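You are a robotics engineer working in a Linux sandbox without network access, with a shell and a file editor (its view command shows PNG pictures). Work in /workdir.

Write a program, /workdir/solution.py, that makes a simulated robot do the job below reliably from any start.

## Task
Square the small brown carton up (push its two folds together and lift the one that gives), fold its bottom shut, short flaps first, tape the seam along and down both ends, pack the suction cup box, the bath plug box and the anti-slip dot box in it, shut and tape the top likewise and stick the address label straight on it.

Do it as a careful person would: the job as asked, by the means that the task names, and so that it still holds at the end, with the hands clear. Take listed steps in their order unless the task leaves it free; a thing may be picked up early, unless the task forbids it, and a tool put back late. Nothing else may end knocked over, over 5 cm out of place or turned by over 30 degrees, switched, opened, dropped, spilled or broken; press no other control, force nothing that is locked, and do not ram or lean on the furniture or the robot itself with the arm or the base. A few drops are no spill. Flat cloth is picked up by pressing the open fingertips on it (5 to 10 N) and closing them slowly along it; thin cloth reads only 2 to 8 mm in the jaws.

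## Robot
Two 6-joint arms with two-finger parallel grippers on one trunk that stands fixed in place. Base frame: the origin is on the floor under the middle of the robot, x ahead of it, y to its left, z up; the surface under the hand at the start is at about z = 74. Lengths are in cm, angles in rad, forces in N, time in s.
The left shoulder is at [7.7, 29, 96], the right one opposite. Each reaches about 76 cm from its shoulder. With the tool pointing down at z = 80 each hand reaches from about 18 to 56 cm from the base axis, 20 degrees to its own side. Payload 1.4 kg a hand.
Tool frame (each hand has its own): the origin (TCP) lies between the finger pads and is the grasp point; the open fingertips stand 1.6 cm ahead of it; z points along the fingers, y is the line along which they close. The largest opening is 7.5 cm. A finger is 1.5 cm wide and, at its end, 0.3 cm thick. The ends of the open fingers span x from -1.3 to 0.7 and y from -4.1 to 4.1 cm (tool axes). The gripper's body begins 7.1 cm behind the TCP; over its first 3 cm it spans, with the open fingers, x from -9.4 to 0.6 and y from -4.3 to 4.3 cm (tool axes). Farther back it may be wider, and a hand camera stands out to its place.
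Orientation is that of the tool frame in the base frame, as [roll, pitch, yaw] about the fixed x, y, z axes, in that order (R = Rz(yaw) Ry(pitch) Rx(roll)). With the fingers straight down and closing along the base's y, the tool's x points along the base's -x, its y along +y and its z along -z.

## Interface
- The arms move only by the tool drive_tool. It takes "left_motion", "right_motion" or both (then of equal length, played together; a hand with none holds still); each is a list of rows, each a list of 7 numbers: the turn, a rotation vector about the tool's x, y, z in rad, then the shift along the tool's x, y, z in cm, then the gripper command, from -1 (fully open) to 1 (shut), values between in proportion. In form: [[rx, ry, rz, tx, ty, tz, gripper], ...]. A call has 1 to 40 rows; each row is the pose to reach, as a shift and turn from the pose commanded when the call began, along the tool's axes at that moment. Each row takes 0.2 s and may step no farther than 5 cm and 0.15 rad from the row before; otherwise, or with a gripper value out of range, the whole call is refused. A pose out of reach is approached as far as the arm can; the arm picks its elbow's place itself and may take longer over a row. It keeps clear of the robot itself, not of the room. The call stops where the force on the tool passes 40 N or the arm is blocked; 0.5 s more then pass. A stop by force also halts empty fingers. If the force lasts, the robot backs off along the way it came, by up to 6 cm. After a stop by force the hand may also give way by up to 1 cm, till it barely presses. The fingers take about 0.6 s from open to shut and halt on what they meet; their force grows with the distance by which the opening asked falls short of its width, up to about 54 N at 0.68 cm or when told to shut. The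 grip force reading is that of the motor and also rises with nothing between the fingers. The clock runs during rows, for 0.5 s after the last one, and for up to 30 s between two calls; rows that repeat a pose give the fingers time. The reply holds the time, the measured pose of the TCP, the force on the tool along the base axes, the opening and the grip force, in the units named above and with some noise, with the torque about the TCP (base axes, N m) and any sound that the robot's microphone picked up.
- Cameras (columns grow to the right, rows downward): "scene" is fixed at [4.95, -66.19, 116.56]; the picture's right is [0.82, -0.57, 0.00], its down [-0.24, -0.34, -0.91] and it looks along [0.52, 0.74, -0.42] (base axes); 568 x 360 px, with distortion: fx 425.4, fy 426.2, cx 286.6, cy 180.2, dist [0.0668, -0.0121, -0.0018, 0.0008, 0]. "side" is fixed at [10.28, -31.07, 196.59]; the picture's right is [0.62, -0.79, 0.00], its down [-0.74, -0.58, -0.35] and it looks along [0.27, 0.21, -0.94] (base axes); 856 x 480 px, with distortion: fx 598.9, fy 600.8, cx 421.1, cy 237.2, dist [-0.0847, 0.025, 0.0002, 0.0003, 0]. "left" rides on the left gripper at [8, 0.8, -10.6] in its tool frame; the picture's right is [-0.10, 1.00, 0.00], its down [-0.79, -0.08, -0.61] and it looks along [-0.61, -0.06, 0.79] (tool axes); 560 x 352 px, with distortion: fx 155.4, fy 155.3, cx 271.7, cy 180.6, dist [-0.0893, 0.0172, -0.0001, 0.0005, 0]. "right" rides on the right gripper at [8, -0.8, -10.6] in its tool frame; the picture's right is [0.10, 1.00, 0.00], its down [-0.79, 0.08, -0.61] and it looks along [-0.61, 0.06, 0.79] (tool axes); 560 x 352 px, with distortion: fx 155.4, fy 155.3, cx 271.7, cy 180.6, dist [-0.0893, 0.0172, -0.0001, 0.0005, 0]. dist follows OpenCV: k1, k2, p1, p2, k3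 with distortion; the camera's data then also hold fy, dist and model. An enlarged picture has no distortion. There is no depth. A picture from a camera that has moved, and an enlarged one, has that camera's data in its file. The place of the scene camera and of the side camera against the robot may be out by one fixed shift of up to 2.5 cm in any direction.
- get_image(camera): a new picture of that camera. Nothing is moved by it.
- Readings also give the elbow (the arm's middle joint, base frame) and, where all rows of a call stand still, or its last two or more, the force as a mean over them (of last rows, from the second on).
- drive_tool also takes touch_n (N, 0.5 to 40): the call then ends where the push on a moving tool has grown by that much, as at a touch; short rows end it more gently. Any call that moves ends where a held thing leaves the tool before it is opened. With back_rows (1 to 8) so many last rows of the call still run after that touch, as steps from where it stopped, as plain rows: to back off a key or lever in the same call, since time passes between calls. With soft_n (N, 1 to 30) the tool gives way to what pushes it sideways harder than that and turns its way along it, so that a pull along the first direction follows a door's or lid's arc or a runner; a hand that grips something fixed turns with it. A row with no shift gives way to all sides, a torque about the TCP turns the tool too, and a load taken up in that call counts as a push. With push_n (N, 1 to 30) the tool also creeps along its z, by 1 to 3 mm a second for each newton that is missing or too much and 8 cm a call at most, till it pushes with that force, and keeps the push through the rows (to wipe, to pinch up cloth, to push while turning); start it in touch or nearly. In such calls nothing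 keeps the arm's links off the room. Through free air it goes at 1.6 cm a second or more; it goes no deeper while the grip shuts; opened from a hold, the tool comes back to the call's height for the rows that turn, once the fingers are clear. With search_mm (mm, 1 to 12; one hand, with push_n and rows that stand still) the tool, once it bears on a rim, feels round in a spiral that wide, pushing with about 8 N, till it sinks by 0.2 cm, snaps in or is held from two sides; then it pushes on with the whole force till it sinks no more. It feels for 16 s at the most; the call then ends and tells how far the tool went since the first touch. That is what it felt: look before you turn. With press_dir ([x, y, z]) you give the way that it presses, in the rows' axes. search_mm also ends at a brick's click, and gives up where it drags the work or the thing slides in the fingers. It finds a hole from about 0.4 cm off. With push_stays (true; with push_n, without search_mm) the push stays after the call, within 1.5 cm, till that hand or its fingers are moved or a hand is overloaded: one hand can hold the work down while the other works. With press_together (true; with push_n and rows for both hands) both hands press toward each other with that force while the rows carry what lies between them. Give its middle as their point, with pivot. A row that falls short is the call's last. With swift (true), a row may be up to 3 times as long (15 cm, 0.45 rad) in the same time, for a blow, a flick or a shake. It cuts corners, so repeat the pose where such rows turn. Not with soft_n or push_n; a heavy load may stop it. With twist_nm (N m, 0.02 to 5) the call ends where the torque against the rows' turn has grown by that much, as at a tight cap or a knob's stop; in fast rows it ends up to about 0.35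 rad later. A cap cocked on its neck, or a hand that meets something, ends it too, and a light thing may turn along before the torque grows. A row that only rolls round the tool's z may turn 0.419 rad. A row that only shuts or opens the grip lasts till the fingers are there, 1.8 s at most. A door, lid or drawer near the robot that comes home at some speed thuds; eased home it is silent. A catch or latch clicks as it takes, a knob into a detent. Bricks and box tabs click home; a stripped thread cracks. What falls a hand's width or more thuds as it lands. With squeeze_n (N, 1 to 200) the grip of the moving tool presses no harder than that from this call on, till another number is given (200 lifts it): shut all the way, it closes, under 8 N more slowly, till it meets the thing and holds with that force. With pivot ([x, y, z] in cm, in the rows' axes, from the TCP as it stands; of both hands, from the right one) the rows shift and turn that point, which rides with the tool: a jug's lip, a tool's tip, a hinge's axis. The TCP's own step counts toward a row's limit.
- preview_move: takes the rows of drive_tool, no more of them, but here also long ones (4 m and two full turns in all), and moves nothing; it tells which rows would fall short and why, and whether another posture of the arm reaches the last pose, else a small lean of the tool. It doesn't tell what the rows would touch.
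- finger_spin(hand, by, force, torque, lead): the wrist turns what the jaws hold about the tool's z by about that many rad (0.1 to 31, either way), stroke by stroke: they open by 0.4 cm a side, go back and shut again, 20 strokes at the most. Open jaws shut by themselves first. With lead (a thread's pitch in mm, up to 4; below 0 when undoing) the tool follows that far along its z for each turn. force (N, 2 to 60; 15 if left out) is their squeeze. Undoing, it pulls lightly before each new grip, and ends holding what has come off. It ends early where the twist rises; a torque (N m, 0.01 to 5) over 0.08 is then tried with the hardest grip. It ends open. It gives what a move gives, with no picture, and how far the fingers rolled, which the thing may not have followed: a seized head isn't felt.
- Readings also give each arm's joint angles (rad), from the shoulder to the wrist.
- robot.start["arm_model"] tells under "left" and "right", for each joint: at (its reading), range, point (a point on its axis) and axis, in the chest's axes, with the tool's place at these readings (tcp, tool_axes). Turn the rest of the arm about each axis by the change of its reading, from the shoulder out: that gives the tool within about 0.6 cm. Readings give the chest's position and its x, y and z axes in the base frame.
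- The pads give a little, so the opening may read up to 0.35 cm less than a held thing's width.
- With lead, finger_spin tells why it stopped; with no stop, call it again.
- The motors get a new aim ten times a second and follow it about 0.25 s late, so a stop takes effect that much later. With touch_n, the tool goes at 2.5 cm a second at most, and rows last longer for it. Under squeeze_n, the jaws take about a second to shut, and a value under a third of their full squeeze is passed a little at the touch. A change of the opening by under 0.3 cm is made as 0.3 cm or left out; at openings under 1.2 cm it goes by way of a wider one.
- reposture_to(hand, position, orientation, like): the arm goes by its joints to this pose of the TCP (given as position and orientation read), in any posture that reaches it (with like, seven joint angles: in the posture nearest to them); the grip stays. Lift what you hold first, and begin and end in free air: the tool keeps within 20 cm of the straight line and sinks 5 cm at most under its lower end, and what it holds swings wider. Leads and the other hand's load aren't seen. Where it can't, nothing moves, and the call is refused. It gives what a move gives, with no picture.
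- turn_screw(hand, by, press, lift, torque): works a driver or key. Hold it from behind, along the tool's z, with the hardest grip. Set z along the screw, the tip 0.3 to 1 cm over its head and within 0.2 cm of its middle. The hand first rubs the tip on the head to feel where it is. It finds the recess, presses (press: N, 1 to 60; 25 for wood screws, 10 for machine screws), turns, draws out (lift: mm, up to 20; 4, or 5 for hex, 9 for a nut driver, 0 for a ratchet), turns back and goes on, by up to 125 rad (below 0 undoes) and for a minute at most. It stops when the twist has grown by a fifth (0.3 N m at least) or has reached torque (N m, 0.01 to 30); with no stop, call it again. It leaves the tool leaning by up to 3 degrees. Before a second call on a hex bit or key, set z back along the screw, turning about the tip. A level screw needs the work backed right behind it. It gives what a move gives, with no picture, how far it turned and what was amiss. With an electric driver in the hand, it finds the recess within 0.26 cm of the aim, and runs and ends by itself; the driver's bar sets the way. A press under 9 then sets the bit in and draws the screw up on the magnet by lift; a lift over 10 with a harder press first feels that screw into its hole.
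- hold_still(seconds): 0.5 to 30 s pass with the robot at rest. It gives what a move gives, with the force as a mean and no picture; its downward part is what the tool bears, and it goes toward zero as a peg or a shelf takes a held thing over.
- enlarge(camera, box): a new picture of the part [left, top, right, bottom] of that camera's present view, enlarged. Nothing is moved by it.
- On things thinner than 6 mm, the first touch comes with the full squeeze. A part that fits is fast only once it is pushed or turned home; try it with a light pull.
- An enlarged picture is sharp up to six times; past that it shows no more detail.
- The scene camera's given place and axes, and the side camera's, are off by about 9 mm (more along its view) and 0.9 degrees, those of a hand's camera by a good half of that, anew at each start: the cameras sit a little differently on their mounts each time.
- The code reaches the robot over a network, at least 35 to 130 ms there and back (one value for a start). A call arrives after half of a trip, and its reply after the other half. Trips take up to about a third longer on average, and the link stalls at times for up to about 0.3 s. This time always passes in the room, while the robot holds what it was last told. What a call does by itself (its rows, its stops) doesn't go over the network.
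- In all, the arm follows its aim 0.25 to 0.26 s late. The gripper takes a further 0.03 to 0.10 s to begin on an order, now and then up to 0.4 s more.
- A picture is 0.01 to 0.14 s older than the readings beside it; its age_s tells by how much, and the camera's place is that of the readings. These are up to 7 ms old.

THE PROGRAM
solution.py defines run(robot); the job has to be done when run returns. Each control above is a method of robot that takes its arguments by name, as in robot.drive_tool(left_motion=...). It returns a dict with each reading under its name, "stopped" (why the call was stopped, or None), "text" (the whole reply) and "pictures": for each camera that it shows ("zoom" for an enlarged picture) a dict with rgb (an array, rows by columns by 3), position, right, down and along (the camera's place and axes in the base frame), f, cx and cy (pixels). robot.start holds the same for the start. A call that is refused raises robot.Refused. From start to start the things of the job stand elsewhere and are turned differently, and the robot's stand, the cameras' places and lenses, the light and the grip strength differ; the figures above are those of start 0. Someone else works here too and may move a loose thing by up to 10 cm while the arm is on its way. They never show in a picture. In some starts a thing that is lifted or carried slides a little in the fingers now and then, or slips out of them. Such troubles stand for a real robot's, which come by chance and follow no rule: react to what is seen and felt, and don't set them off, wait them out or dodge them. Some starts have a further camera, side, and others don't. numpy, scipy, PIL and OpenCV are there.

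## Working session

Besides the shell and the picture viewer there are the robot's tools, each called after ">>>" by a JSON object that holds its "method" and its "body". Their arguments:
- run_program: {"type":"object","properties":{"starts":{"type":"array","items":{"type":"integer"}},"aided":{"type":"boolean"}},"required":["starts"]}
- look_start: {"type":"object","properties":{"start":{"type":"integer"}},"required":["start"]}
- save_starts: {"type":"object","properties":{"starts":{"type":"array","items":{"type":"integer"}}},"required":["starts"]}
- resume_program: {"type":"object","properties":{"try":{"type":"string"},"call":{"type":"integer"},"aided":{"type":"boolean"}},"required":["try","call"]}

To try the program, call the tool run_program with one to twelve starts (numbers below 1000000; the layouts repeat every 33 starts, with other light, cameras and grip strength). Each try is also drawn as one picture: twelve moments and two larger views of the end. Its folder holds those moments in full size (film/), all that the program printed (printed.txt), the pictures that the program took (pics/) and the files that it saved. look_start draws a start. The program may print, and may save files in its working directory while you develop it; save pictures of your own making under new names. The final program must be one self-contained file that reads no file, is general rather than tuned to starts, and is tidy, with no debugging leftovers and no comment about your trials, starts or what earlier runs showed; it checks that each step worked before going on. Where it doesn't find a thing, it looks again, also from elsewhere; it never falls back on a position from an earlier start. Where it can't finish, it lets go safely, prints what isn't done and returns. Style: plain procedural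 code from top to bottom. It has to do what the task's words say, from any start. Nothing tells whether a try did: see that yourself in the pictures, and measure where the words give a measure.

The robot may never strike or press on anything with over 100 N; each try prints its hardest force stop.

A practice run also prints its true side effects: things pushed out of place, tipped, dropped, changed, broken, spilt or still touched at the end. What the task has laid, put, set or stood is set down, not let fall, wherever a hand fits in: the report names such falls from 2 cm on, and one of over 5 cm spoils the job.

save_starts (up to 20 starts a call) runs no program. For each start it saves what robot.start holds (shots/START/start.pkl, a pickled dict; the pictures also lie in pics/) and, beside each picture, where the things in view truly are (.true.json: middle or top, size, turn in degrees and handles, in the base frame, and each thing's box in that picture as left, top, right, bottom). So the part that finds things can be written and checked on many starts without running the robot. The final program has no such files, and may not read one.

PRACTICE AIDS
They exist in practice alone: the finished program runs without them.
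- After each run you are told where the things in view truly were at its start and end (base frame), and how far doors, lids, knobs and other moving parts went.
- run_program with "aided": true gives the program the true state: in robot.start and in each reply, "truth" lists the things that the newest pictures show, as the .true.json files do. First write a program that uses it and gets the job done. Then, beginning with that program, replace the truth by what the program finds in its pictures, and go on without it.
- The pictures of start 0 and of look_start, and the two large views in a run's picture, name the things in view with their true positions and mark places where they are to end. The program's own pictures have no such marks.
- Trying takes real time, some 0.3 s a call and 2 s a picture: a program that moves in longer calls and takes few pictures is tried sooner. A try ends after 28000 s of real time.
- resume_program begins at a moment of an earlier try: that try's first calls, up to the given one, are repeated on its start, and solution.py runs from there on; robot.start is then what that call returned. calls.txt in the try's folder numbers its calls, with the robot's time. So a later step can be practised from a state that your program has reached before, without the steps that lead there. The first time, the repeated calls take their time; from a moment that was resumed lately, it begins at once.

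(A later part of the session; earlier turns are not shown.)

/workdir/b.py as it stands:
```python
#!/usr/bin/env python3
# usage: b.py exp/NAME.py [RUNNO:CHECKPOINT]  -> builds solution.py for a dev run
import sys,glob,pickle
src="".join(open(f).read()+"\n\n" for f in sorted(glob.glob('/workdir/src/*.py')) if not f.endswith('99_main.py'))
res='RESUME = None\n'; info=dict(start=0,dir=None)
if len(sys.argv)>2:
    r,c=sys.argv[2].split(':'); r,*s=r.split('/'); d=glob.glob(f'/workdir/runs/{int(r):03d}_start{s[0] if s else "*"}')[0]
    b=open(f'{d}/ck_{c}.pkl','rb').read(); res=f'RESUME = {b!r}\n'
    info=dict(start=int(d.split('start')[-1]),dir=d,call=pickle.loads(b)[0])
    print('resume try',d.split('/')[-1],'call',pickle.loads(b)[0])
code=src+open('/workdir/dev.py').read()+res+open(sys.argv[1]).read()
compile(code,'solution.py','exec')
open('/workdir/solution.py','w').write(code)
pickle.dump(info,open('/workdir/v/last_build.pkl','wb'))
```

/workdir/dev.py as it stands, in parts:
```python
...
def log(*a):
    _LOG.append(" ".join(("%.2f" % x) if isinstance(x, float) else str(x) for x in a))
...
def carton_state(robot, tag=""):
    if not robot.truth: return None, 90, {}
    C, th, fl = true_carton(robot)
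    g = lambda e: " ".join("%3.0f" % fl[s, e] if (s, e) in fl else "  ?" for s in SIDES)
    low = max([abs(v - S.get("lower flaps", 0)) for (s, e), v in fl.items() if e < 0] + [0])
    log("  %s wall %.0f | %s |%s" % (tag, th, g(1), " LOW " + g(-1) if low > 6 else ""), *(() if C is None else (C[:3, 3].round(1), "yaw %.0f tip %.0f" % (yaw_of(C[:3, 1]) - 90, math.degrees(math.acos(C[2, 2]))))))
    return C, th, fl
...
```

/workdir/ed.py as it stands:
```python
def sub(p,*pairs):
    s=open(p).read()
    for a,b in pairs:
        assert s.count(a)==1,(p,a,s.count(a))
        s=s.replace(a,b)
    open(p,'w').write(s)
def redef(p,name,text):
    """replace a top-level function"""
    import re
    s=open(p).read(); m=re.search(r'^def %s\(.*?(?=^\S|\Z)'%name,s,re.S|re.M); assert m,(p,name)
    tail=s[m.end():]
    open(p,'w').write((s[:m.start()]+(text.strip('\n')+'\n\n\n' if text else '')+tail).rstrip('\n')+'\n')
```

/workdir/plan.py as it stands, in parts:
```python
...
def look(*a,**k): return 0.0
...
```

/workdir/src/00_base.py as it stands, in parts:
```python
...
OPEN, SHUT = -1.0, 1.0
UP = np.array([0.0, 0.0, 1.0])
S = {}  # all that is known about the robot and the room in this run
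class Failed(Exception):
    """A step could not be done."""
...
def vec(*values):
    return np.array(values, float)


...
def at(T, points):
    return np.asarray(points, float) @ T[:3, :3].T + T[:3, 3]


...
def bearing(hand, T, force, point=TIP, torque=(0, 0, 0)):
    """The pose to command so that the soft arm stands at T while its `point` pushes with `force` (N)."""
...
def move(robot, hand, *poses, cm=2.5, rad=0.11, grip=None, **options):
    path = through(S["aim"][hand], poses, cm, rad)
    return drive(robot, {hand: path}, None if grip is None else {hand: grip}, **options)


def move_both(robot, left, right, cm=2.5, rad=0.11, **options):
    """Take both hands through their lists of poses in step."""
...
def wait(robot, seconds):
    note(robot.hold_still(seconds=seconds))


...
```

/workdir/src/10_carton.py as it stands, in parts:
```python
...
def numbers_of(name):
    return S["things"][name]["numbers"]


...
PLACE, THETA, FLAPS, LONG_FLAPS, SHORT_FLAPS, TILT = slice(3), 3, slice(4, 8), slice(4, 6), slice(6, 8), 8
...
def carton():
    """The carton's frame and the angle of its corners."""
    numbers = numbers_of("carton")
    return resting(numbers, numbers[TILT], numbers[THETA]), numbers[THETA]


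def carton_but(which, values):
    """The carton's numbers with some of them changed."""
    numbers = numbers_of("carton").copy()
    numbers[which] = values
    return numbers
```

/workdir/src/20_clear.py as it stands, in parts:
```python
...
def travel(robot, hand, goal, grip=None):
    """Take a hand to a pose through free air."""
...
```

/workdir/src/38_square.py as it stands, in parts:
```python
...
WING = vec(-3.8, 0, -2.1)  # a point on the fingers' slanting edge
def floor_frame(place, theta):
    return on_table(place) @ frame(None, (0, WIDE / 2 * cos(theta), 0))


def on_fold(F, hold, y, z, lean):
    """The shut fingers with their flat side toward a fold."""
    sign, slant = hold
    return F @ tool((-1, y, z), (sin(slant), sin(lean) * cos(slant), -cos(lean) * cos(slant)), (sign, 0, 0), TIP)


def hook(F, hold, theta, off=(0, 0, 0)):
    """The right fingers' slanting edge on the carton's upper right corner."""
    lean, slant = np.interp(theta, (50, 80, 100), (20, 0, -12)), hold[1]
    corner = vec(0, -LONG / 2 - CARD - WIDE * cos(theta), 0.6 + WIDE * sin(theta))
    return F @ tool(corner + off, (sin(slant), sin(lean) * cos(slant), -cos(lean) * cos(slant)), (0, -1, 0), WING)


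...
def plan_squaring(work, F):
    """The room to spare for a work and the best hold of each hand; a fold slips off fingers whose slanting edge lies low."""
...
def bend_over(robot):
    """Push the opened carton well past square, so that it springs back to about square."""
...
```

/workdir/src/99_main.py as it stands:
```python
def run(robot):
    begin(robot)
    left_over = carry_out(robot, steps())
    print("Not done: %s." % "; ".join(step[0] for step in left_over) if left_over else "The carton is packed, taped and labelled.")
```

```bash
cd /workdir && export OMP_NUM_THREADS=1; python - <<'E'
from ed import *
redef('src/38_square.py','bend_over','''def bend_over(robot):
    """Push the opened carton well past square, so that it springs back to about square."""
    theta = carton()[1]
    F = floor_frame(numbers_of("carton"), theta)
    spare, holds = plan_squaring("bend", F)
    left, right = holds["left"], holds["right"]
    log("! bend", float(spare), left, right)  #DEV

    def push(first, last, count=10):
        """Goes between two pairs of angle and lead; gives how far the fingers stand ahead of the corner's place, and above it."""
        path = []
        for a, lead in np.linspace(first, last, count):
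            force = F[:3, 1] * np.interp(a, (50, 95, 110), (1, 2.5, 1)) - UP * np.interp(a, (50, 85, 100, 120, 150), (0, 1, 7, 6, 4))
            path.append(bearing("right", hook(F, right, a, vec(0, 1.6, 0.35) * lead), force, WING))
        move(robot, "right", *path, cm=0.9)
        carton_state(robot, "hook %d lead %.1f" % last)  #DEV
        return (at(S["pose"]["right"], WING) - at(hook(F, right, last[0]), WING)) @ F[:3, 1:3]

    travel(robot, "left", on_fold(F, left, 13, 1, -50), SHUT)
    travel(robot, "right", hook(F, right, theta, (0, -3, 2)), SHUT)
    stop = bearing("left", on_fold(F, left, 11.4, 0, -50), -F[:3, 1] - UP * 3)
    move_both(robot, [on_fold(F, left, 11.8, 0.2, -50), stop], [hook(F, right, theta, (0, -3, 0)), hook(F, right, theta)], cm=1)
    ahead, above = push((theta, 0), (102, 0))
    lag = np.clip(above - ahead, 0, 3.5)  # the fingers rise where the corner slides back along their edge
    if lag > 0.5 and push((98, lag), (102, lag), 3)[0] < -1:
        move(robot, "right", hook(F, right, theta, (0, -3, 3)), cm=1.2)
        raise Failed("the carton does not give")
    move(robot, "left", on_fold(F, left, 18, 5.5, -50), on_fold(F, left, 26, 11, -50))
    push((106, lag), (142, 0))
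    wait(robot, 2)
    move(robot, "right", *[hook(F, right, a, vec(0, -1.5, 1) * min(1, (140 - a) / 60)) for a in range(140, 69, -5)], cm=0.9)
    numbers_of("carton")[[0, 1, THETA]] = *F[:2, 3], 86
    look(robot, "carton", [carton_but(THETA, 60)])
''')
E
cat exp/sq.py; cat exp/all.py; python plan.py 0 2>&1 | tail -3; ./b.py exp/sq.py 82/341:x094
```

```text
def experiment(robot):
    left = carry_out(robot, steps()[S.get("step", 0):2])
    log("! LEFT", [s[0] for s in left][:1])
def experiment(robot):
    if not RESUME and not DRY and int(robot.start["pictures"]["scene"]["rgb"].sum()) % 2:
        robot.start = dict(robot.start, pictures={k: v for k, v in robot.start["pictures"].items() if k != "side"}); log("! NO SIDE")
    left = carry_out(robot, steps()[S.get("step", 0):])
    log("! LEFT", [s[0] for s in left][:1])
0 OK t692 cpu 30 pinch 2 pass 6 gun 2Traceback (most recent call last):
  File "/workdir/./b.py", line 8, in <module>
    b=open(f'{d}/ck_{c}.pkl','rb').read(); res=f'RESUME = {b!r}\n'
      ~~~~^^^^^^^^^^^^^^^^^^^^^^^^
FileNotFoundError: [Errno 2] No such file or directory: '/workdir/runs/082_start341/ck_x094.pkl'
```

```bash
cd /workdir && export OMP_NUM_THREADS=1; cat ckl.py; ls runs/082_start341 | grep -E "look_09|ck_"
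```

```text
# python ckl.py RUN/START NNN_name : checkpoint xNNN from a saved look
import sys,pickle,glob
r,n=sys.argv[1].split('/'); d='/workdir/runs/%03d_start%s'%(int(r),n)
st=pickle.load(open(glob.glob('%s/look_%s*.pkl'%(d,sys.argv[2]))[0],'rb'))[1]; k=int(sys.argv[2][:3])
pickle.dump((k,st),open('%s/ck_x%d.pkl'%(d,k),'wb'))
ck_s0.pkl
ck_s1.pkl
ck_x94.pkl
look_094_cart.pkl
```

```bash
cd /workdir && export OMP_NUM_THREADS=1; ./b.py exp/all.py 82/341:x94
```

```text
resume try 082_start341 call 94
```

>>> {"method": "resume_program", "body": {"try": "082_start341", "call": 94, "aided": true}}

```text
start 341: the program ran to its end; ended at 1238 s after 553 calls; force stops 0; side effects: none; picture: runs/083_start341/film.png
truly, at the start (base frame, cm): suction cup box middle [46.7, 2.6, 75.8], turned -143.0 degrees; small brown carton inside top [36.2, -15.4, 81.8], turned -151.0 degrees; bath plug box middle [57.1, -7.0, 75.5], turned -61.0 degrees; anti-slip dot box middle [60.4, 8.6, 75.3], turned 169.0 degrees; address label middle [64.3, -14.4, 81.5], turned -137.0 degrees; small brown carton back wall middle [25.2, -26.5, 75.1], turned to 178.0 degrees (shut 90.0, open 0.0); small brown carton back top flap middle [29.5, -34.3, 75.1], turned to 0.0 degrees (shut 90.0, open 0.0); small brown carton back bottom flap middle [20.9, -18.8, 75.1], turned to 0.0 degrees (shut 90.0, open 0.0); door middle [34.7, 64.3, 99.9], turned to 0.0 degrees (shut 0.0, open 100.0); small brown carton right bottom flap middle [18.0, -20.8, 74.4], turned to -0.0 degrees (shut 90.0, open 0.0); small brown carton left wall middle [41.4, -17.7, 74.8], turned to 2.0 degrees (shut 90.0, open 0.0); small brown carton front top flap middle [42.6, -27.1, 74.2],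 turned to 0.0 degrees (shut 90.0, open 0.0); small brown carton front bottom flap middle [34.1, -11.6, 74.2], turned to 0.0 degrees (shut 90.0, open 0.0); small brown carton left top flap middle [45.5, -25.1, 74.8], turned to 0.0 degrees (shut 90.0, open 0.0); small brown carton left bottom flap middle [37.3, -10.2, 74.8], turned to 0.0 degrees (shut 90.0, open 0.0); door lever middle [55.4, 44.2, 102.1], turned to -0.0 degrees (shut 0.0, open 40.0)
truly, at the end (base frame, cm): small brown carton middle [44.5, -4.4, 79.2], turned -37.0 degrees; suction cup box middle [38.0, -15.1, 76.5], turned -38.0 degrees; small brown carton inside top [39.9, -10.5, 74.8], turned -37.0 degrees; bath plug box middle [47.7, -11.8, 76.2], turned 147.0 degrees; anti-slip dot box middle [38.7, -5.5, 76.0], turned -37.0 degrees; address label middle [64.3, -14.4, 81.5], turned -137.0 degrees; small brown carton back top flap middle [38.1, -14.0, 84.3], turned to 90.3 degrees (shut 90.0, open 0.0); small brown carton back wall middle [35.8, -17.0, 79.2], turned to 92.6 degrees (shut 90.0, open 0.0); door lever middle [55.4, 44.2, 102.1], turned to -0.0 degrees (shut 0.0, open 40.0); small brown carton right top flap middle [45.9, -15.3, 83.9], turned to 90.0 degrees (shut 90.0, open 0.0); leaflet middle [50.9, -47.4, 87.3], turned -135.0 degrees; small brown carton left top flap middle [34.3, -6.1, 83.9], turned to 90.0 degrees (shut 90.0, open 0.0); small brown carton right wall middle [49.1, -17.4, 79.2], turned to 87.4 degrees (shut 90.0, open 0.0); door middle [34.7, 64.3, 99.9], turned to 0.0 degrees (shut 0.0, open 100.0); small brown carton front top flap middle [42.2, -7.4, 84.3], turned to 90.3 degrees (shut 90.0, open 0.0); small brown carton back bottom flap middle [38.1,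 -14.0, 74.2], turned to 90.1 degrees (shut 90.0, open 0.0)
truly, parts that move: small brown carton back wall turns from 90 (shut) to 0 (open) degrees: 178 at the start, 45 to 178 on the way, 92.6 at the end; small brown carton back top flap turns from 90 (shut) to 0 (open) degrees: 0 at the start, 0 to 90.3 on the way, 90.3 at the end; small brown carton back bottom flap turns from 90 (shut) to 0 (open) degrees: 0 at the start, -6.8 to 90.7 on the way, 90.1 at the end; door turns from 0 (shut) to 100 (open) degrees: 0 at the start, 0 to 0 on the way, 0 at the end; small brown carton right bottom flap turns from 90 (shut) to 0 (open) degrees: -0 at the start, -0 to 167.4 on the way, 89.9 at the end; small brown carton left wall turns from 90 (shut) to 0 (open) degrees: 2 at the start, 2 to 135 on the way, 87.4 at the end; small brown carton front top flap turns from 90 (shut) to 0 (open) degrees: 0 at the start, -6.2 to 90.3 on the way, 90.3 at the end; small brown carton front bottom flap turns from 90 (shut) to 0 (open) degrees: 0 at the start, -7.6 to 90.7 on the way, 90.1 at the end
Could not pack the bath plug box: the bath plug box was moved.
Could not tape the top: the tape does not hold the seam.
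Could not tape the top: the fingers missed the gun.
Could not tape the top: the fingers missed the gun.
Could not tape the top: the fingers missed the gun.
Could not tape the top: the fingers missed the gun.
Could not tape the top: the fingers missed the gun.
```

```bash
cd /workdir && export OMP_NUM_THREADS=1; grep -E "hook|bend" runs/083_start341/log.txt; awk '/==== 11/{f=1} f' runs/083_start341/log.txt | cut -c1-200 | head -90
```

```text
! bend 0.27 (-1, 20) (-1, 15)
  hook 102 lead 0.0 wall 74 |  -0   0  -0  -0 | [ 42.1 -11.6  81.6] yaw -28 tip 90
  hook 102 lead 3.4 wall 108 |  -0   0  -0  -0 | [44.1 -7.7 81.7] yaw -28 tip 90
  hook 142 lead 0.0 wall 135 |   0   0  -0  -0 | [45.5 -4.8 79.6] yaw -29 tip 90
! ==== 11 tape the top t895 ck s11 call 482
#482 see gun [ 18.2 -55.8] [-26.] s47 n49 d0.26
#490 t914 gripped R p[  9.7 -55.2  76.4] e[-0.  -0.  -0.1] a0.5 F[-1  2  4] g2.2
! straddle (8, 30, 1) 1.20
  straddle at [8.81 0.06 0.07]
#498 see carton [ 39.8 -11.1] [53. 93. 93. 94. 90. 90. -0.] err [-0.4 -0.4] [0 1 2 4 0 0] s87 n94 d0.20 [71, 62, 60, 65, 56]
#499 see in hand [-0.1 -3.2] [-0.6  0.1 -0.   0.2] s70 n133 d1.83
#502 see in hand [ 0.  -1.5] [ 0.  -0.   0.  -0.1] s83 n53 d2.55 ck ready90 call 502
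#503 roll [-13.5  -5.    0.    0.    0. ] -> [-13.3   0.2  -5.2] 1 gun [ 0.6  0.5 -0. ] box [ 0.3 -0.5]
   #504 drive_tool heard: rip
#504 roll [-12.5  -4.8   0.    7.    0. ] -> [-12.5  -0.1  -4.8] 0 gun [0.2 0.5 0.2] box [ 0.3 -0.5]
   #505 drive_tool heard: rip
#505 roll [-12.5  -2.8   0.    6.5   0. ] -> [-12.6  -0.3  -2.6] -0 gun [0.2 0.5 0.1] box [ 0.3 -0.5]
   #506 drive_tool heard: rip
#506 roll [-12.5  -1.2   0.    3.    0. ] -> [-12.8  -0.3  -1.1] -1 gun [0.3 0.5 0. ] box [ 0.3 -0.5]
#507 roll [-12.5  -0.6   0.    2.8   0. ] -> [-12.8  -0.2  -0.6] -1 gun [0.4 0.5 0.1] box [ 0.3 -0.5]
#508 roll [-12.5  -0.6   0.    2.8   0.7] -> [-12.7  -0.5  -0.1] -1 gun [0.4 0.5 0. ] box [ 0.3 -0.5]
#509 roll [-12.5  -0.6   0.    2.8   1.4] -> [-12.2  -0.7   0.6] 0 gun [ 0.4  0.4 -0. ] box [ 0.3 -0.5]
#510 roll [-12.5  -0.6   0.    2.8   2.1] -> [-12.1  -0.8   0.9] 0 gun [0.4 0.5 0. ] box [ 0.3 -0.5]
   #511 drive_tool heard: rip, rip
#511 roll [-3.   1.2  0.   2.  -7. ] -> [-1.3 -0.   1.1] 3 gun [0.5 0.4 0.1] box [ 0.3 -0.5]
   #516 drive_tool heard: rip, rip, rip
#516 roll [  8.    1.2 -48.    0.   -7. ] -> [7.5 0.  1.2] -49 gun [ 0.   0.8 -0.3] box [ 0.3 -0.5]
#517 roll [ 11.5   1.2 -48.    0.   -4. ] -> [11.1 -0.   1.2] -49 gun [ 0.1  0.7 -0.4] box [ 0.3 -0.5]
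#518 roll [ 12.    1.2 -48.    0.   -4. ] -> [11.5  0.3  1.1] -48 gun [ 0.   0.7 -0.5] box [ 0.3 -0.5]
#519 roll [ 12.    1.2 -48.    1.   -4. ] -> [11.7  0.3  1.1] -48 gun [-0.1  0.8 -0.4] box [ 0.3 -0.5]
#520 roll [ 12.    1.2 -48.    2.   -4. ] -> [14.3 -0.6 -0.2] -44 gun [ 0.   0.7 -0.5] box [ 0.3 -0.5]
   #522 drive_tool heard: snap, rip
#522 roll [ 12.5  -3.5 -48.   -6.   -1. ] -> [12.5 -0.1 -3.5] -48 gun [ 0.3  0.8 -0.3] box [ 0.3 -0.5]
   #523 drive_tool heard: rip
#523 roll [ 12.5  -5.  -48.   -6.    0. ] -> [12.6 -0.2 -4.8] -48 gun [ 0.2  0.8 -0.3] box [ 0.3 -0.5]
#525 roll [ 13.  -5. -48.   0.   0.] -> [13.7 -0.6 -4.9] -47 gun [-0.2  0.8 -0.4] box [ 0.3 -0.5]
#526 roll [ 19.5  -5.  -18.    0.    0. ] -> [19.4  0.6 -5.5] -18 gun [ 0.1  0.8 -0.5] box [ 0.3 -0.5]
   #527 drive_tool heard: snap
#527 roll [ 19.5   6.  -10.    0.    0. ] -> [19.6 -0.2  6.1] -10 gun [ 0.9  0.5 -0.6] box [ 0.3 -0.5]
#535 see carton [ 40.  -10.7] [53. 93. 91. 91. 90. 90. -0.] err [-0.2 -0. ] [0 1 1 1 0 0] s88 n153 d0.10 [78, 70, 71, 77]
!! FAILED tape the top the tape does not hold the seam
#542 see carton [ 40.  -10.7] [52. 94. 92. 92. 90. 90. -0.] err [-0.1 -0. ] [-1  1  1  1  0  0] s92 n200 d0.10 [83, 54, 62, 62, 73, 83, 30]
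#542 see gun [ 18.4 -54.9] [21.] s79 n99 d0.15
#542 see gun [ 18.4 -54.9] [21.] s79 n99 d0.15
#545 see gun [ 18.4 -55. ] [-28.] err [-0.1  0.2] [1] s61 n179 d0.12
! moved gun [ 18.4  -54.97 -27.59]
   #546 drive_tool right hand out of reach, approached as far as the arm can: row 18 (row 18: the arm would meet the robot's body; short by 1.0 cm and 0.052 rad)
   #549 drive_tool right hand out of reach, approached as far as the arm can: row 1 (row 1: the arm would meet the robot's body; short by 2.2 cm and 0.087 rad)
   #550 drive_tool right hand out of reach, approached as far as the arm can: row 1 (row 1: the arm would meet the robot's body; short by 1.8 cm and 0.035 rad)
   #551 drive_tool right hand out of reach, approached as far as the arm can: row 1 (row 1: the arm would meet the robot's body; short by 2.1 cm and 0.035 rad)
   #552 drive_tool right hand out of reach, approached as far as the arm can: row 1 (row 1: the arm would meet the robot's body; short by 1.7 cm and 0.035 rad)
#553 t1046 gripped R p[  9.4 -53.5  81.5] e[-0.1  0.1 -0.1] a0.5 F[0 0 0] g0.0
!! FAILED tape the top the fingers missed the gun
   #555 drive_tool right hand out of reach, approached as far as the arm can: row 1 (row 1: the arm would meet the robot's body; short by 1.0 cm and 0.035 rad)
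#563 see carton [ 40.  -10.7] [52. 94. 91. 89. 90. 90. -0.] err [-0.1 -0. ] [-1  1  1 -1  0  0] s91 n198 d0.10 [82, 55, 62, 61, 71, 83, 31]
#563 see gun [ 18.3 -54.9] [20.] s79 n99 d0.15
#563 see gun [ 18.3 -54.9] [21.] s79 n99 d0.15
#566 see gun [ 18.4 -55. ] [-28.] err [-0.1  0.2] [1] s61 n179 d0.12
! moved gun [ 18.4  -54.97 -27.5 ]
   #567 drive_tool right hand out of reach, approached as far as the arm can: row 18 (row 18: the arm would meet the robot's body; short by 0.9 cm and 0.052 rad)
   #570 drive_tool right hand out of reach, approached as far as the arm can: row 1 (row 1: the arm would meet the robot's body; short by 2.2 cm and 0.087 rad)
   #571 drive_tool right hand out of reach, approached as far as the arm can: row 1 (row 1: the arm would meet the robot's body; short by 1.6 cm and 0.035 rad)
   #572 drive_tool right hand out of reach, approached as far as the arm can: row 1 (row 1: the arm would meet the robot's body; short by 2.0 cm and 0.017 rad)
   #573 drive_tool right hand out of reach, approached as far as the arm can: row 1 (row 1: the arm would meet the robot's body; short by 1.7 cm and 0.017 rad)
#574 t1090 gripped R p[  9.4 -53.5  81.4] e[-0.1 -0.  -0. ] a0.2 F[ 0 -1  2] g0.0
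!! FAILED tape the top the fingers missed the gun
   #576 drive_tool right hand out of reach, approached as far as the arm can: row 1 (row 1: the arm would meet the robot's body; short by 0.7 cm and 0.017 rad)
#584 see carton [ 40.  -10.7] [52. 94. 91. 84. 90. 90. -0.] err [-0.2 -0. ] [-1  1  0 -7  0  0] s94 n189 d0.10 [85, 53, 62, 65, 74, 84, 29]
#584 see gun [ 18.4 -54.9] [20.] s79 n99 d0.15
#584 see gun [ 18.3 -54.9] [20.] s79 n99 d0.15
#587 see gun [ 18.4 -55. ] [-28.] err [-0.1  0.2] [1] s64 n179 d0.11
! moved gun [ 18.4  -55.   -28.07]
   #588 drive_tool right hand out of reach, approached as far as the arm can: row 18 (row 18: the arm would meet the robot's body; short by 1.1 cm and 0.052 rad)
   #591 drive_tool right hand out of reach, approached as far as the arm can: row 1 (row 1: the arm would meet the robot's body; short by 2.3 cm and 0.087 rad)
   #592 drive_tool right hand out of reach, approached as far as the arm can: row 1 (row 1: the arm would meet the robot's body; short by 1.8 cm and 0.035 rad)
   #593 drive_tool right hand out of reach, approached as far as the arm can: row 1 (row 1: the arm would meet the robot's body; short by 2.0 cm and 0.035 rad)
   #594 drive_tool right hand out of reach, approached as far as the arm can: row 1 (row 1: the arm would meet the robot's body; short by 1.8 cm and 0.017 rad)
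#595 t1134 gripped R p[  9.6 -53.7  81.5] e[-0.1  0.1 -0.1] a0.4 F[0 0 1] g0.0
!! FAILED tape the top the fingers missed the gun
   #597 drive_tool right hand out of reach, approached as far as the arm can: row 1 (row 1: the arm would meet the robot's body; short by 1.4 cm and 0.052 rad)
#605 see carton [ 40.  -10.7] [52. 94. 91. 82. 90. 90. -0.] err [-0.2  0. ] [-1  1  1 -8  0  0] s93 n193 d0.11 [84, 55, 62, 63, 71, 83, 29]
#605 see gun [ 18.4 -54.9] [20.] s79 n99 d0.15
#605 see gun [ 18.4 -54.9] [20.] s79 n99 d0.15
#608 see gun [ 18.4 -55. ] [-28.] err [-0.1  0.2] [1] s61 n179 d0.12
! moved gun [ 18.4  -54.98 -27.62]
   #609 drive_tool right hand out of reach, approached as far as the arm can: row 18 (row 18: the arm would meet the robot's body; short by 0.9 cm and 0.052 rad)
   #612 drive_tool right hand out of reach, approached as far as the arm can: row 1 (row 1: the arm would meet the robot's body; short by 2.1 cm and 0.087 rad)
   #613 drive_tool right hand out of reach, approached as far as the arm can: row 1 (row 1: the arm would meet the robot's body; short by 1.9 cm and 0.035 rad)
   #614 drive_tool right hand out of reach, approached as far as the arm can: row 1 (row 1: the arm would meet the robot's body; short by 2.1 cm and 0.035 rad)
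   #615 drive_tool right hand out of reach, approached as far as the arm can: row 1 (row 1: the arm would meet the robot's body; short by 1.9 cm and 0.017 rad)
#616 t1178 gripped R p[  9.4 -53.7  81.5] e[-0.   0.1 -0.1] a0.2 F[0 0 1] g0.0
!! FAILED tape the top the fingers missed the gun
   #618 drive_tool right hand out of reach, approached as far as the arm can: row 1 (row 1: the arm would meet the robot's body; short by 0.8 cm and 0.017 rad)
#626 see carton [ 40.  -10.7] [52. 94. 91. 80. 90. 90. -0.] err [-0.2  0. ] [ -1   1   1 -10   0   0] s92 n193 d0.11 [83, 54, 62, 62, 74, 82, 30]
```

View /workdir/runs/083_start341/film.png

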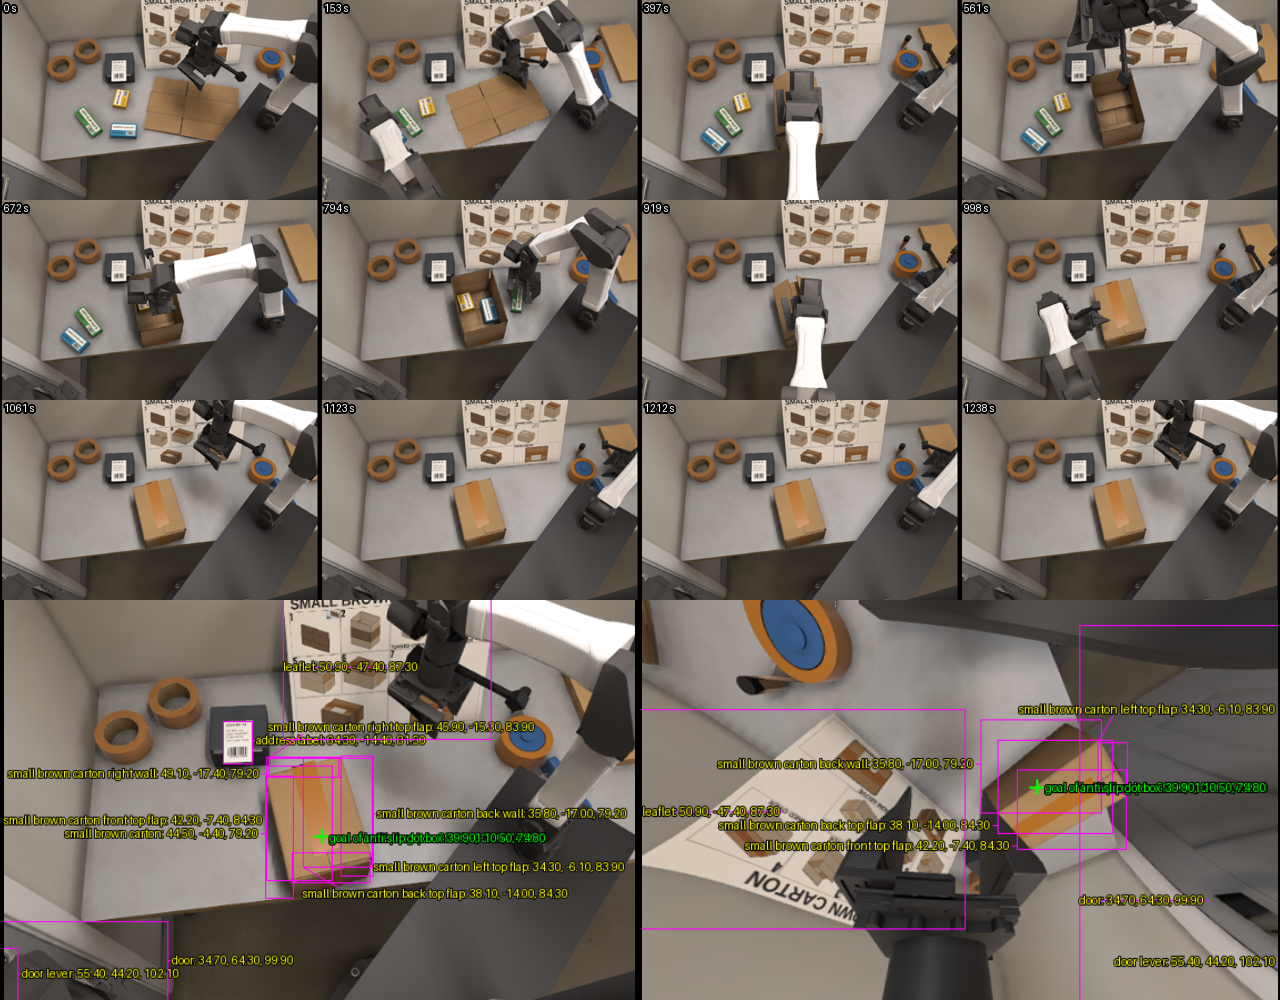

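```bash
cd /workdir && cat src/60_tape.py
```

```text
# ---------------------------------------------------------------- taping
# The gun's foot: origin under the middle of the roll as it lies, x toward the nose, z along the roll's axis.

ROLLER, ROLLER_RADIUS = vec(10.55, -5.86, 2.9), 1.15
TAPE_DOWN = 5.0  # the tape goes so far down the ends
END = LONG / 2 + CARD + ROLLER_RADIUS
RUN = ((-END - 3.5, -TAPE_DOWN, 0), (-END, ROLLER_RADIUS, 0), (-3, ROLLER_RADIUS, 0), (2, ROLLER_RADIUS, -20), (8, ROLLER_RADIUS, -48),
       (END, 0, -48), (END, -TAPE_DOWN, -48), (END + 2, -TAPE_DOWN, -25), (END + 7, -TAPE_DOWN, -18))  # the roller's places and the gun's tilt
CENTRE_OF_WEIGHT, GUN_WEIGHT, HANDLE_WIDE = vec(-1.5, -1, 2.9), 4.5, 2.1
GUN_BALLS = np.array([(10.4, -5.6, z, 1.3) for z in (-1.4, 1.4)] + [(8, -4.3, z, 1.6) for z in (-1.2, 1.2)] + [(5.5, -3, 0, 2.7)]
                     + [(3.4 * cos(a), 3.4 * sin(a), z, 2.1) for a in range(0, 360, 45) for z in (-0.8, 0.8)]
                     + [(x, -2.8, 0, 1.8) for x in (-8, -11, -14, -17)]) + (0, 0, 2.9, 0)


def gun_shape(numbers):
    G = on_table(numbers, 2.9)
    roll = ring(shifted(G, UP * 0.12), 3.7, 5.35, 4.7, "tape") + ring(shifted(G, UP * 2.5), 0, 3.7, 0.1, "steel blue")
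    handle = block(G @ frame(None, (-12.37, -2.7, 0)), (12.85, 1.85, 3), "steel blue")
    return roll + [handle, (*handle[:2], ""), block(G, (10, 10, 5.8)), block(G @ frame(None, (7, -3.8, 0)), (9.5, 6.5, 5.8))]


def gun_grip(way, lean, x=-8.0, height=2.4):
    """Tool pose on the gun's handle; the hand's camera is over the roll (way 1) or away from it (way -1)."""
    return tool((x, -2.8, height), (sin(lean), 0, -cos(lean)), (way, 0, 0))


WORKING_GRIP = gun_grip(1, 10)
GUN_LOAD = outline("gun", inv(WORKING_GRIP))


def shift_gun(robot, places):
    grips = [("right", gun_grip(way, lean, x, height), (x + 8.5) / 3 - abs(lean - 15) / 60)
             for way, lean, (x, height) in product((1, -1), range(-20, 71, 5), ((-8.5, 2.4), (-13, 3.3), (-14.5, 3.3), (-16, 3.3)))]
    shift(robot, "gun", [option for option in grips if handle_room(option[1]) > 0.3], places)


def handle_room(grip):
    """How far the open fingers of a grip stay from the gun's roll."""
    fingers = FINGER_BALLS.copy()
    fingers[:, 1] = (fingers[:, 1] + 3) * FINGER_SIDES
    points = at(grip, fingers[:, :3])
    return (np.maximum(np.linalg.norm(points[:, :2], axis=1) - 5.4, points[:, 2] - 5.5) - fingers[:, 3]).min()


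def gun_fits(place, far):
    """How far the lying gun stays from other things and within the table's edges."""
    return min(distances(outline("gun", on_table(place)), far).min(), over_table(place) - 4.3)


def handy_places(step):
    """Places on a grid where the gun can be taken in the grip for taping, with a liking each."""
    far, beside_it, lying, places = around("gun"), room("gun", "table"), numbers_of("gun"), []
    for x, y in product(np.arange(6, 66, step), np.arange(-66, 0, step)):
        from_carton = np.hypot(*(numbers_of("carton")[:2] - (x, y)))
        for place in [vec(x, y, yaw) for yaw in np.arange(-90, 151, step / 0.3) if from_carton > 20 and over_table((x, y, 0)) > 5.5]:
            if grip_room("right", "gun", place, WORKING_GRIP, far) > 0.9 and gun_fits(place, beside_it) > 1.2:
                way = np.linalg.norm(vec(*(place - lying)[:2], wrap(place[2] - lying[2]) / 5))
                places.append((place, min(gun_fits(place, beside_it), 4.0) / 2 + min(from_carton, 32) / 6 - way / 20))
    return places


def fetch_gun(robot):
    """Take the gun in the grip for taping; if it lies wrong for that, move it on the table first."""
    look(robot, "gun")
    for _ in range(3):
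        if grip_room("right", "gun", numbers_of("gun"), WORKING_GRIP, around("gun")) > 0.3:
            return take(robot, "right", "gun", WORKING_GRIP)
        places = handy_places(3)
        shift_gun(robot, places if len(places) > 100 else handy_places(1.5))
    raise Failed("the gun does not lie right for the hand")


def return_gun(robot):
    """Lay the gun back where it was at first."""
    look(robot, "gun")
    far, home = room("gun", "table"), S["homes"]["gun"]
    for _ in range(3):
        off = numbers_of("gun") - home
        if np.hypot(*off[:2]) < 2.5 and abs(wrap(off[2])) < 14:
            return
        offs = [vec(*off) for off in product((0, -1, 1), (0, -1, 1), (0, -8, 8))]
        shift_gun(robot, [(home + off, min(2.0, gun_fits(home + off, far)) - np.linalg.norm(off / vec(1, 1, 8)) / 3) for off in offs])
    raise Failed("the gun is not back in its place")


def seam_frame(C):
    """Origin in the middle of the shut flaps, x along the seam to the left, z up."""
    along = C[:3, 1] * np.sign(C[1, 1])
    return frame(turn(UP, yaw_of(along)), at(C, (0, 0, (HIGH + CARD) / 2)))


def rolling(B, along, height, tilt):
    """The gun with its roller's axis at a place in the seam's frame; tilt 0 has the nose down, more has it forward."""
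    x, y = vec(sin(tilt), 0, -cos(tilt)), vec(-cos(tilt), 0, -sin(tilt))
    R = np.column_stack([x, y, cross(x, y)])
    return B @ frame(R, vec(along, 0, height) - R @ ROLLER)


def straddle(B, hold, height):
    along, lean, sign = hold
    return B @ tool((along, 0, height), (-sin(lean), 0, -cos(lean)), (sign, 0, 0), TIP)


def plan_straddle(B, near):
    """The worth and the hold of the best way for the left hand to keep both flaps shut while the tape is begun."""
    far, options = fixtures("gun"), [(-9.0, None)]
    gun = balls("right", rolling(B, 0, ROLLER_RADIUS, 0) @ WORKING_GRIP, 2.2, GUN_LOAD)
    for hold in product((6, 8), range(0, 51, 10), (1, -1)):
        spare = min(margin("left", straddle(B, hold, 7), far, near, 7.5), margin("left", straddle(B, hold, 0), far, None, 5))
        if spare > 0:
            options.append((min(spare, 1.5, between(gun, balls("left", straddle(B, hold, 0), 5)) / 2) - hold[1] / 100, hold))
    return max(options)


def taping_room(C, theta):
    """The room to spare for both hands while a seam is taped."""
    B, far, near = seam_frame(C), fixtures("gun"), packed(carton_blocks(C, theta, [90] * 4))
    spare = min(margin("right", rolling(B, *key) @ WORKING_GRIP, far, None, 2.2, load=GUN_LOAD) for key in RUN)
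    return spare if spare < 0 else min(spare, plan_straddle(B, near)[0], plan_beside(B, near)[0])


def beside(B, hold, height):
    """The left hand's two fingertips on the far flap, clear of the gun's lane."""
    along, out, sign, splay, lean = hold
    return B @ tool((along, -out, height), (-sin(lean), sin(splay) * cos(lean), -cos(splay) * cos(lean)), (0, sign, 0), TIP)


def plan_beside(B, near):
    """The room to spare and the hold beside the lane that keeps farthest from the gun's run and the room."""
    far, options = fixtures("gun"), []
    right = np.vstack([balls("right", rolling(B, *key) @ WORKING_GRIP, 2.2, GUN_LOAD) for key in RUN[2:]])
    for hold in [(along, out, sign, splay, lean) for along in (0, 3, 6) for out in (5, 6) for sign in (1, -1) for splay in (15, 30, 45) for lean in (0, 15, 30, 45)]:
        T = beside(B, hold, 0)
        spare = margin("left", T, far, near, 0.0)
        if spare > 0.3:
            spare = min(spare + 0.5, margin("left", beside(B, hold, 4), far, near, 0.0) + 0.5, between(right, balls("left", T, 0.0)), 2.0)
            options.append((spare - hold[1] / 3 - (hold[3] + hold[4]) / 100, spare, hold))
    return max(options, default=(0, -9, None))[1:]


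def hold_flaps(robot):
    """Press both long flaps shut with the left hand; gives its hold."""
    B = seam_frame(carton()[0])
    hold = plan_straddle(B, packed(carton_blocks(*carton(), [90] * 4)))[1]
    log("! straddle", hold, float(taping_room(*carton())))  #DEV
    if hold is None:
        raise Failed("the seam is out of reach")
    travel(robot, "left", straddle(B, hold, 7), OPEN)
    confirm(robot, "carton")
    B, sprung = seam_frame(carton()[0]), numbers_of("carton").copy()
    move(robot, "left", straddle(B, hold, 4), bearing("left", straddle(B, hold, 2.5), -UP * 8), cm=1)
    aside = B[:3, 1] * at(inv(B) @ S["pose"]["left"], TIP)[1]
    drive(robot, {"left": line(S["aim"]["left"], bearing("left", straddle(B, hold, 0), -UP * 15 - 2 * aside), least=8)}, {"left": gap_command(4.8)})
    log("  straddle at", at(inv(B) @ S["pose"]["left"], TIP))  #DEV
    numbers_of("carton")[LONG_FLAPS] = 90
    look(robot, "carton", [carton_but(FLAPS.start + side, angle) for side, angle in product((FAR, NEAR), (20, 50))], free=())
    if numbers_of("carton")[LONG_FLAPS].min() < 70 or abs(at(inv(B) @ S["pose"]["left"], TIP)[2]) > 1.3:
        move(robot, "left", straddle(B, hold, 1), straddle(B, hold, 8))
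        numbers_of("carton")[:] = sprung
        raise Failed("the long flaps do not shut")
    return hold


def run_gun(robot, hold):
    """Run the gun up the right end, along the seam and down the left end, while the left hand holds the carton.

    Tells by the sounds whether the tape came off in one piece."""
    r, B = ROLLER_RADIUS, seam_frame(carton()[0])
    S["B"] = B  #DEV
    second_hold = plan_beside(B, packed(carton_blocks(*carton(), [90] * 4)))[1]
    if second_hold is None:
        raise Failed("the seam is out of reach")

    def roll(*keys, cm=1.0):
        """Take the roller through places along and above the seam, each with a tilt and the forces there; gives where it has got to."""
        move(robot, "right", *[carrying("right", rolling(B, *key[:3]), B[:3, 0] * key[3] + UP * key[4], ROLLER) for key in keys], cm=cm, rad=0.08)
        gun_state(robot, keys[-1])  #DEV
        return at(inv(B) @ S["pose"]["right"] @ inv(grip_of("right")), ROLLER)

    def tear_off(along, tilt):
        S["heard"].clear()
        for height in (6, 10, 14):
            roll((along, height, tilt, 0, 0), cm=2)
            if "snap" in S["heard"]:
                break

    def give_up(reason, begun=True):
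        if begun:
            roll((-END - 3.5, 0, 0, 0, 0))
            tear_off(-END - 3.5, 0)
        move(robot, "left", straddle(B, hold, 1), straddle(B, hold, 8))
        numbers_of("carton")[LONG_FLAPS] = 55
        raise Failed(reason)

    if see_grip(robot, "right", 1.8):
        give_up("the gun has slid in the fingers", begun=False)
    travel(robot, "right", carrying("right", rolling(B, *RUN[0])))
    see_grip(robot, "right")
    checkpoint(robot, "ready%d" % S["lower flaps"])  #DEV
    sag = np.clip(-TAPE_DOWN - roll((-END - 1, -TAPE_DOWN, 0, 0, 0))[2], -1, 1)
    S["heard"].clear()
    roll((-END, sag - TAPE_DOWN, 0, 7, 0))
    sag = np.clip(-2.8 - roll((-END, -2.8, 0, 6.5, 0))[2], -1, 1.5)
    S["heard"] = S["heard"][-1:]  # a false start does no harm if the tape has caught again
    on_wall = roll((-END, sag - 1.2, 0, 6, 0), (-END, sag - 1, 0, 3, 0), cm=0.7)[0]
    if "rip" not in S["heard"] or on_wall > 2.2 - END:
        give_up("the tape does not catch")
    for pull in np.arange(0, 14, 0.7):
        along, _, height = roll((-END, sag - 0.4, 0, 2.8, pull))
        if height > 0.75 * r and along > on_wall + 0.7 or height > 1.8 * r:
            break
    if roll((on_wall + r + 0.7, r, 0, 1 + pull / 2, -3), (on_wall + 3, r, 0, 2, -7), (-3, r, 0, 2, -7))[0] < -8:
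        give_up("the roller does not get over the edge")
    snap(robot, "top", at(B, (-8, 0, -3)), 14)  #DEV
    move(robot, "left", straddle(B, hold, 1), straddle(B, hold, 7))
    travel(robot, "left", beside(B, second_hold, 4), SHUT)
    move(robot, "left", beside(B, second_hold, 0), bearing("left", beside(B, second_hold, 0), -UP * 12), cm=1)
    roll((2, r, -20, 0, -7), (8, r, -48, 0, -7))
    roll((END - 2, r, -48, 0, -6), (END - 1, r, -48, 0, -4))
    for pull in range(12):
        if roll((END - 0.5, r, -48, pull, -4))[2] < 0.4:
            break
    move(robot, "left", bearing("left", beside(B, second_hold, 0), -UP * 15 + B[:3, 0] * 3))
    roll((END + 0.3, -0.8, -48, 0, 0), (END, -1.2, -48, -2, 0), (END, -2, -48, -6, -1), (END, -3.5, -48, -6, -1), cm=0.7)
    whole = "snap" not in S["heard"]
    for pull in range(12):
        if roll((END, -TAPE_DOWN, -48, -6, -pull), cm=0.7)[2] < 0.6 - TAPE_DOWN:
            break
    snap(robot, "down", at(B, (8, 0, 0)), 25)  #DEV
    roll((END + 0.5, -TAPE_DOWN, -48, 0, 0))
    roll(*[(END + 0.8 + (tilt + 48) / 22, -TAPE_DOWN, tilt, 0, 0) for tilt in (-38, -28, -18)], (*RUN[-1], 0, 0))
    tear_off(END + 7, -10)
    move(robot, "left", beside(B, second_hold, 0), beside(B, second_hold, 4))
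    return whole


def tape_seam(robot):
    whole = run_gun(robot, hold_flaps(robot))
    set_down(robot, "right", S["held"]["right"]["numbers"])
    look(robot, "carton", [carton_but(LONG_FLAPS, angles) for angles in ((55, 55), (90, 55), (55, 90))])
    lane = at(seam_frame(carton()[0]), [(x, y, 0.2) for x in range(-10, 11) for y in (-0.8, 0.8)])
    if not whole or numbers_of("carton")[LONG_FLAPS].min() < 75 or max(shows(robot, "tape", lane), default=1) < 0.5:
        raise Failed("the tape does not hold the seam")
```

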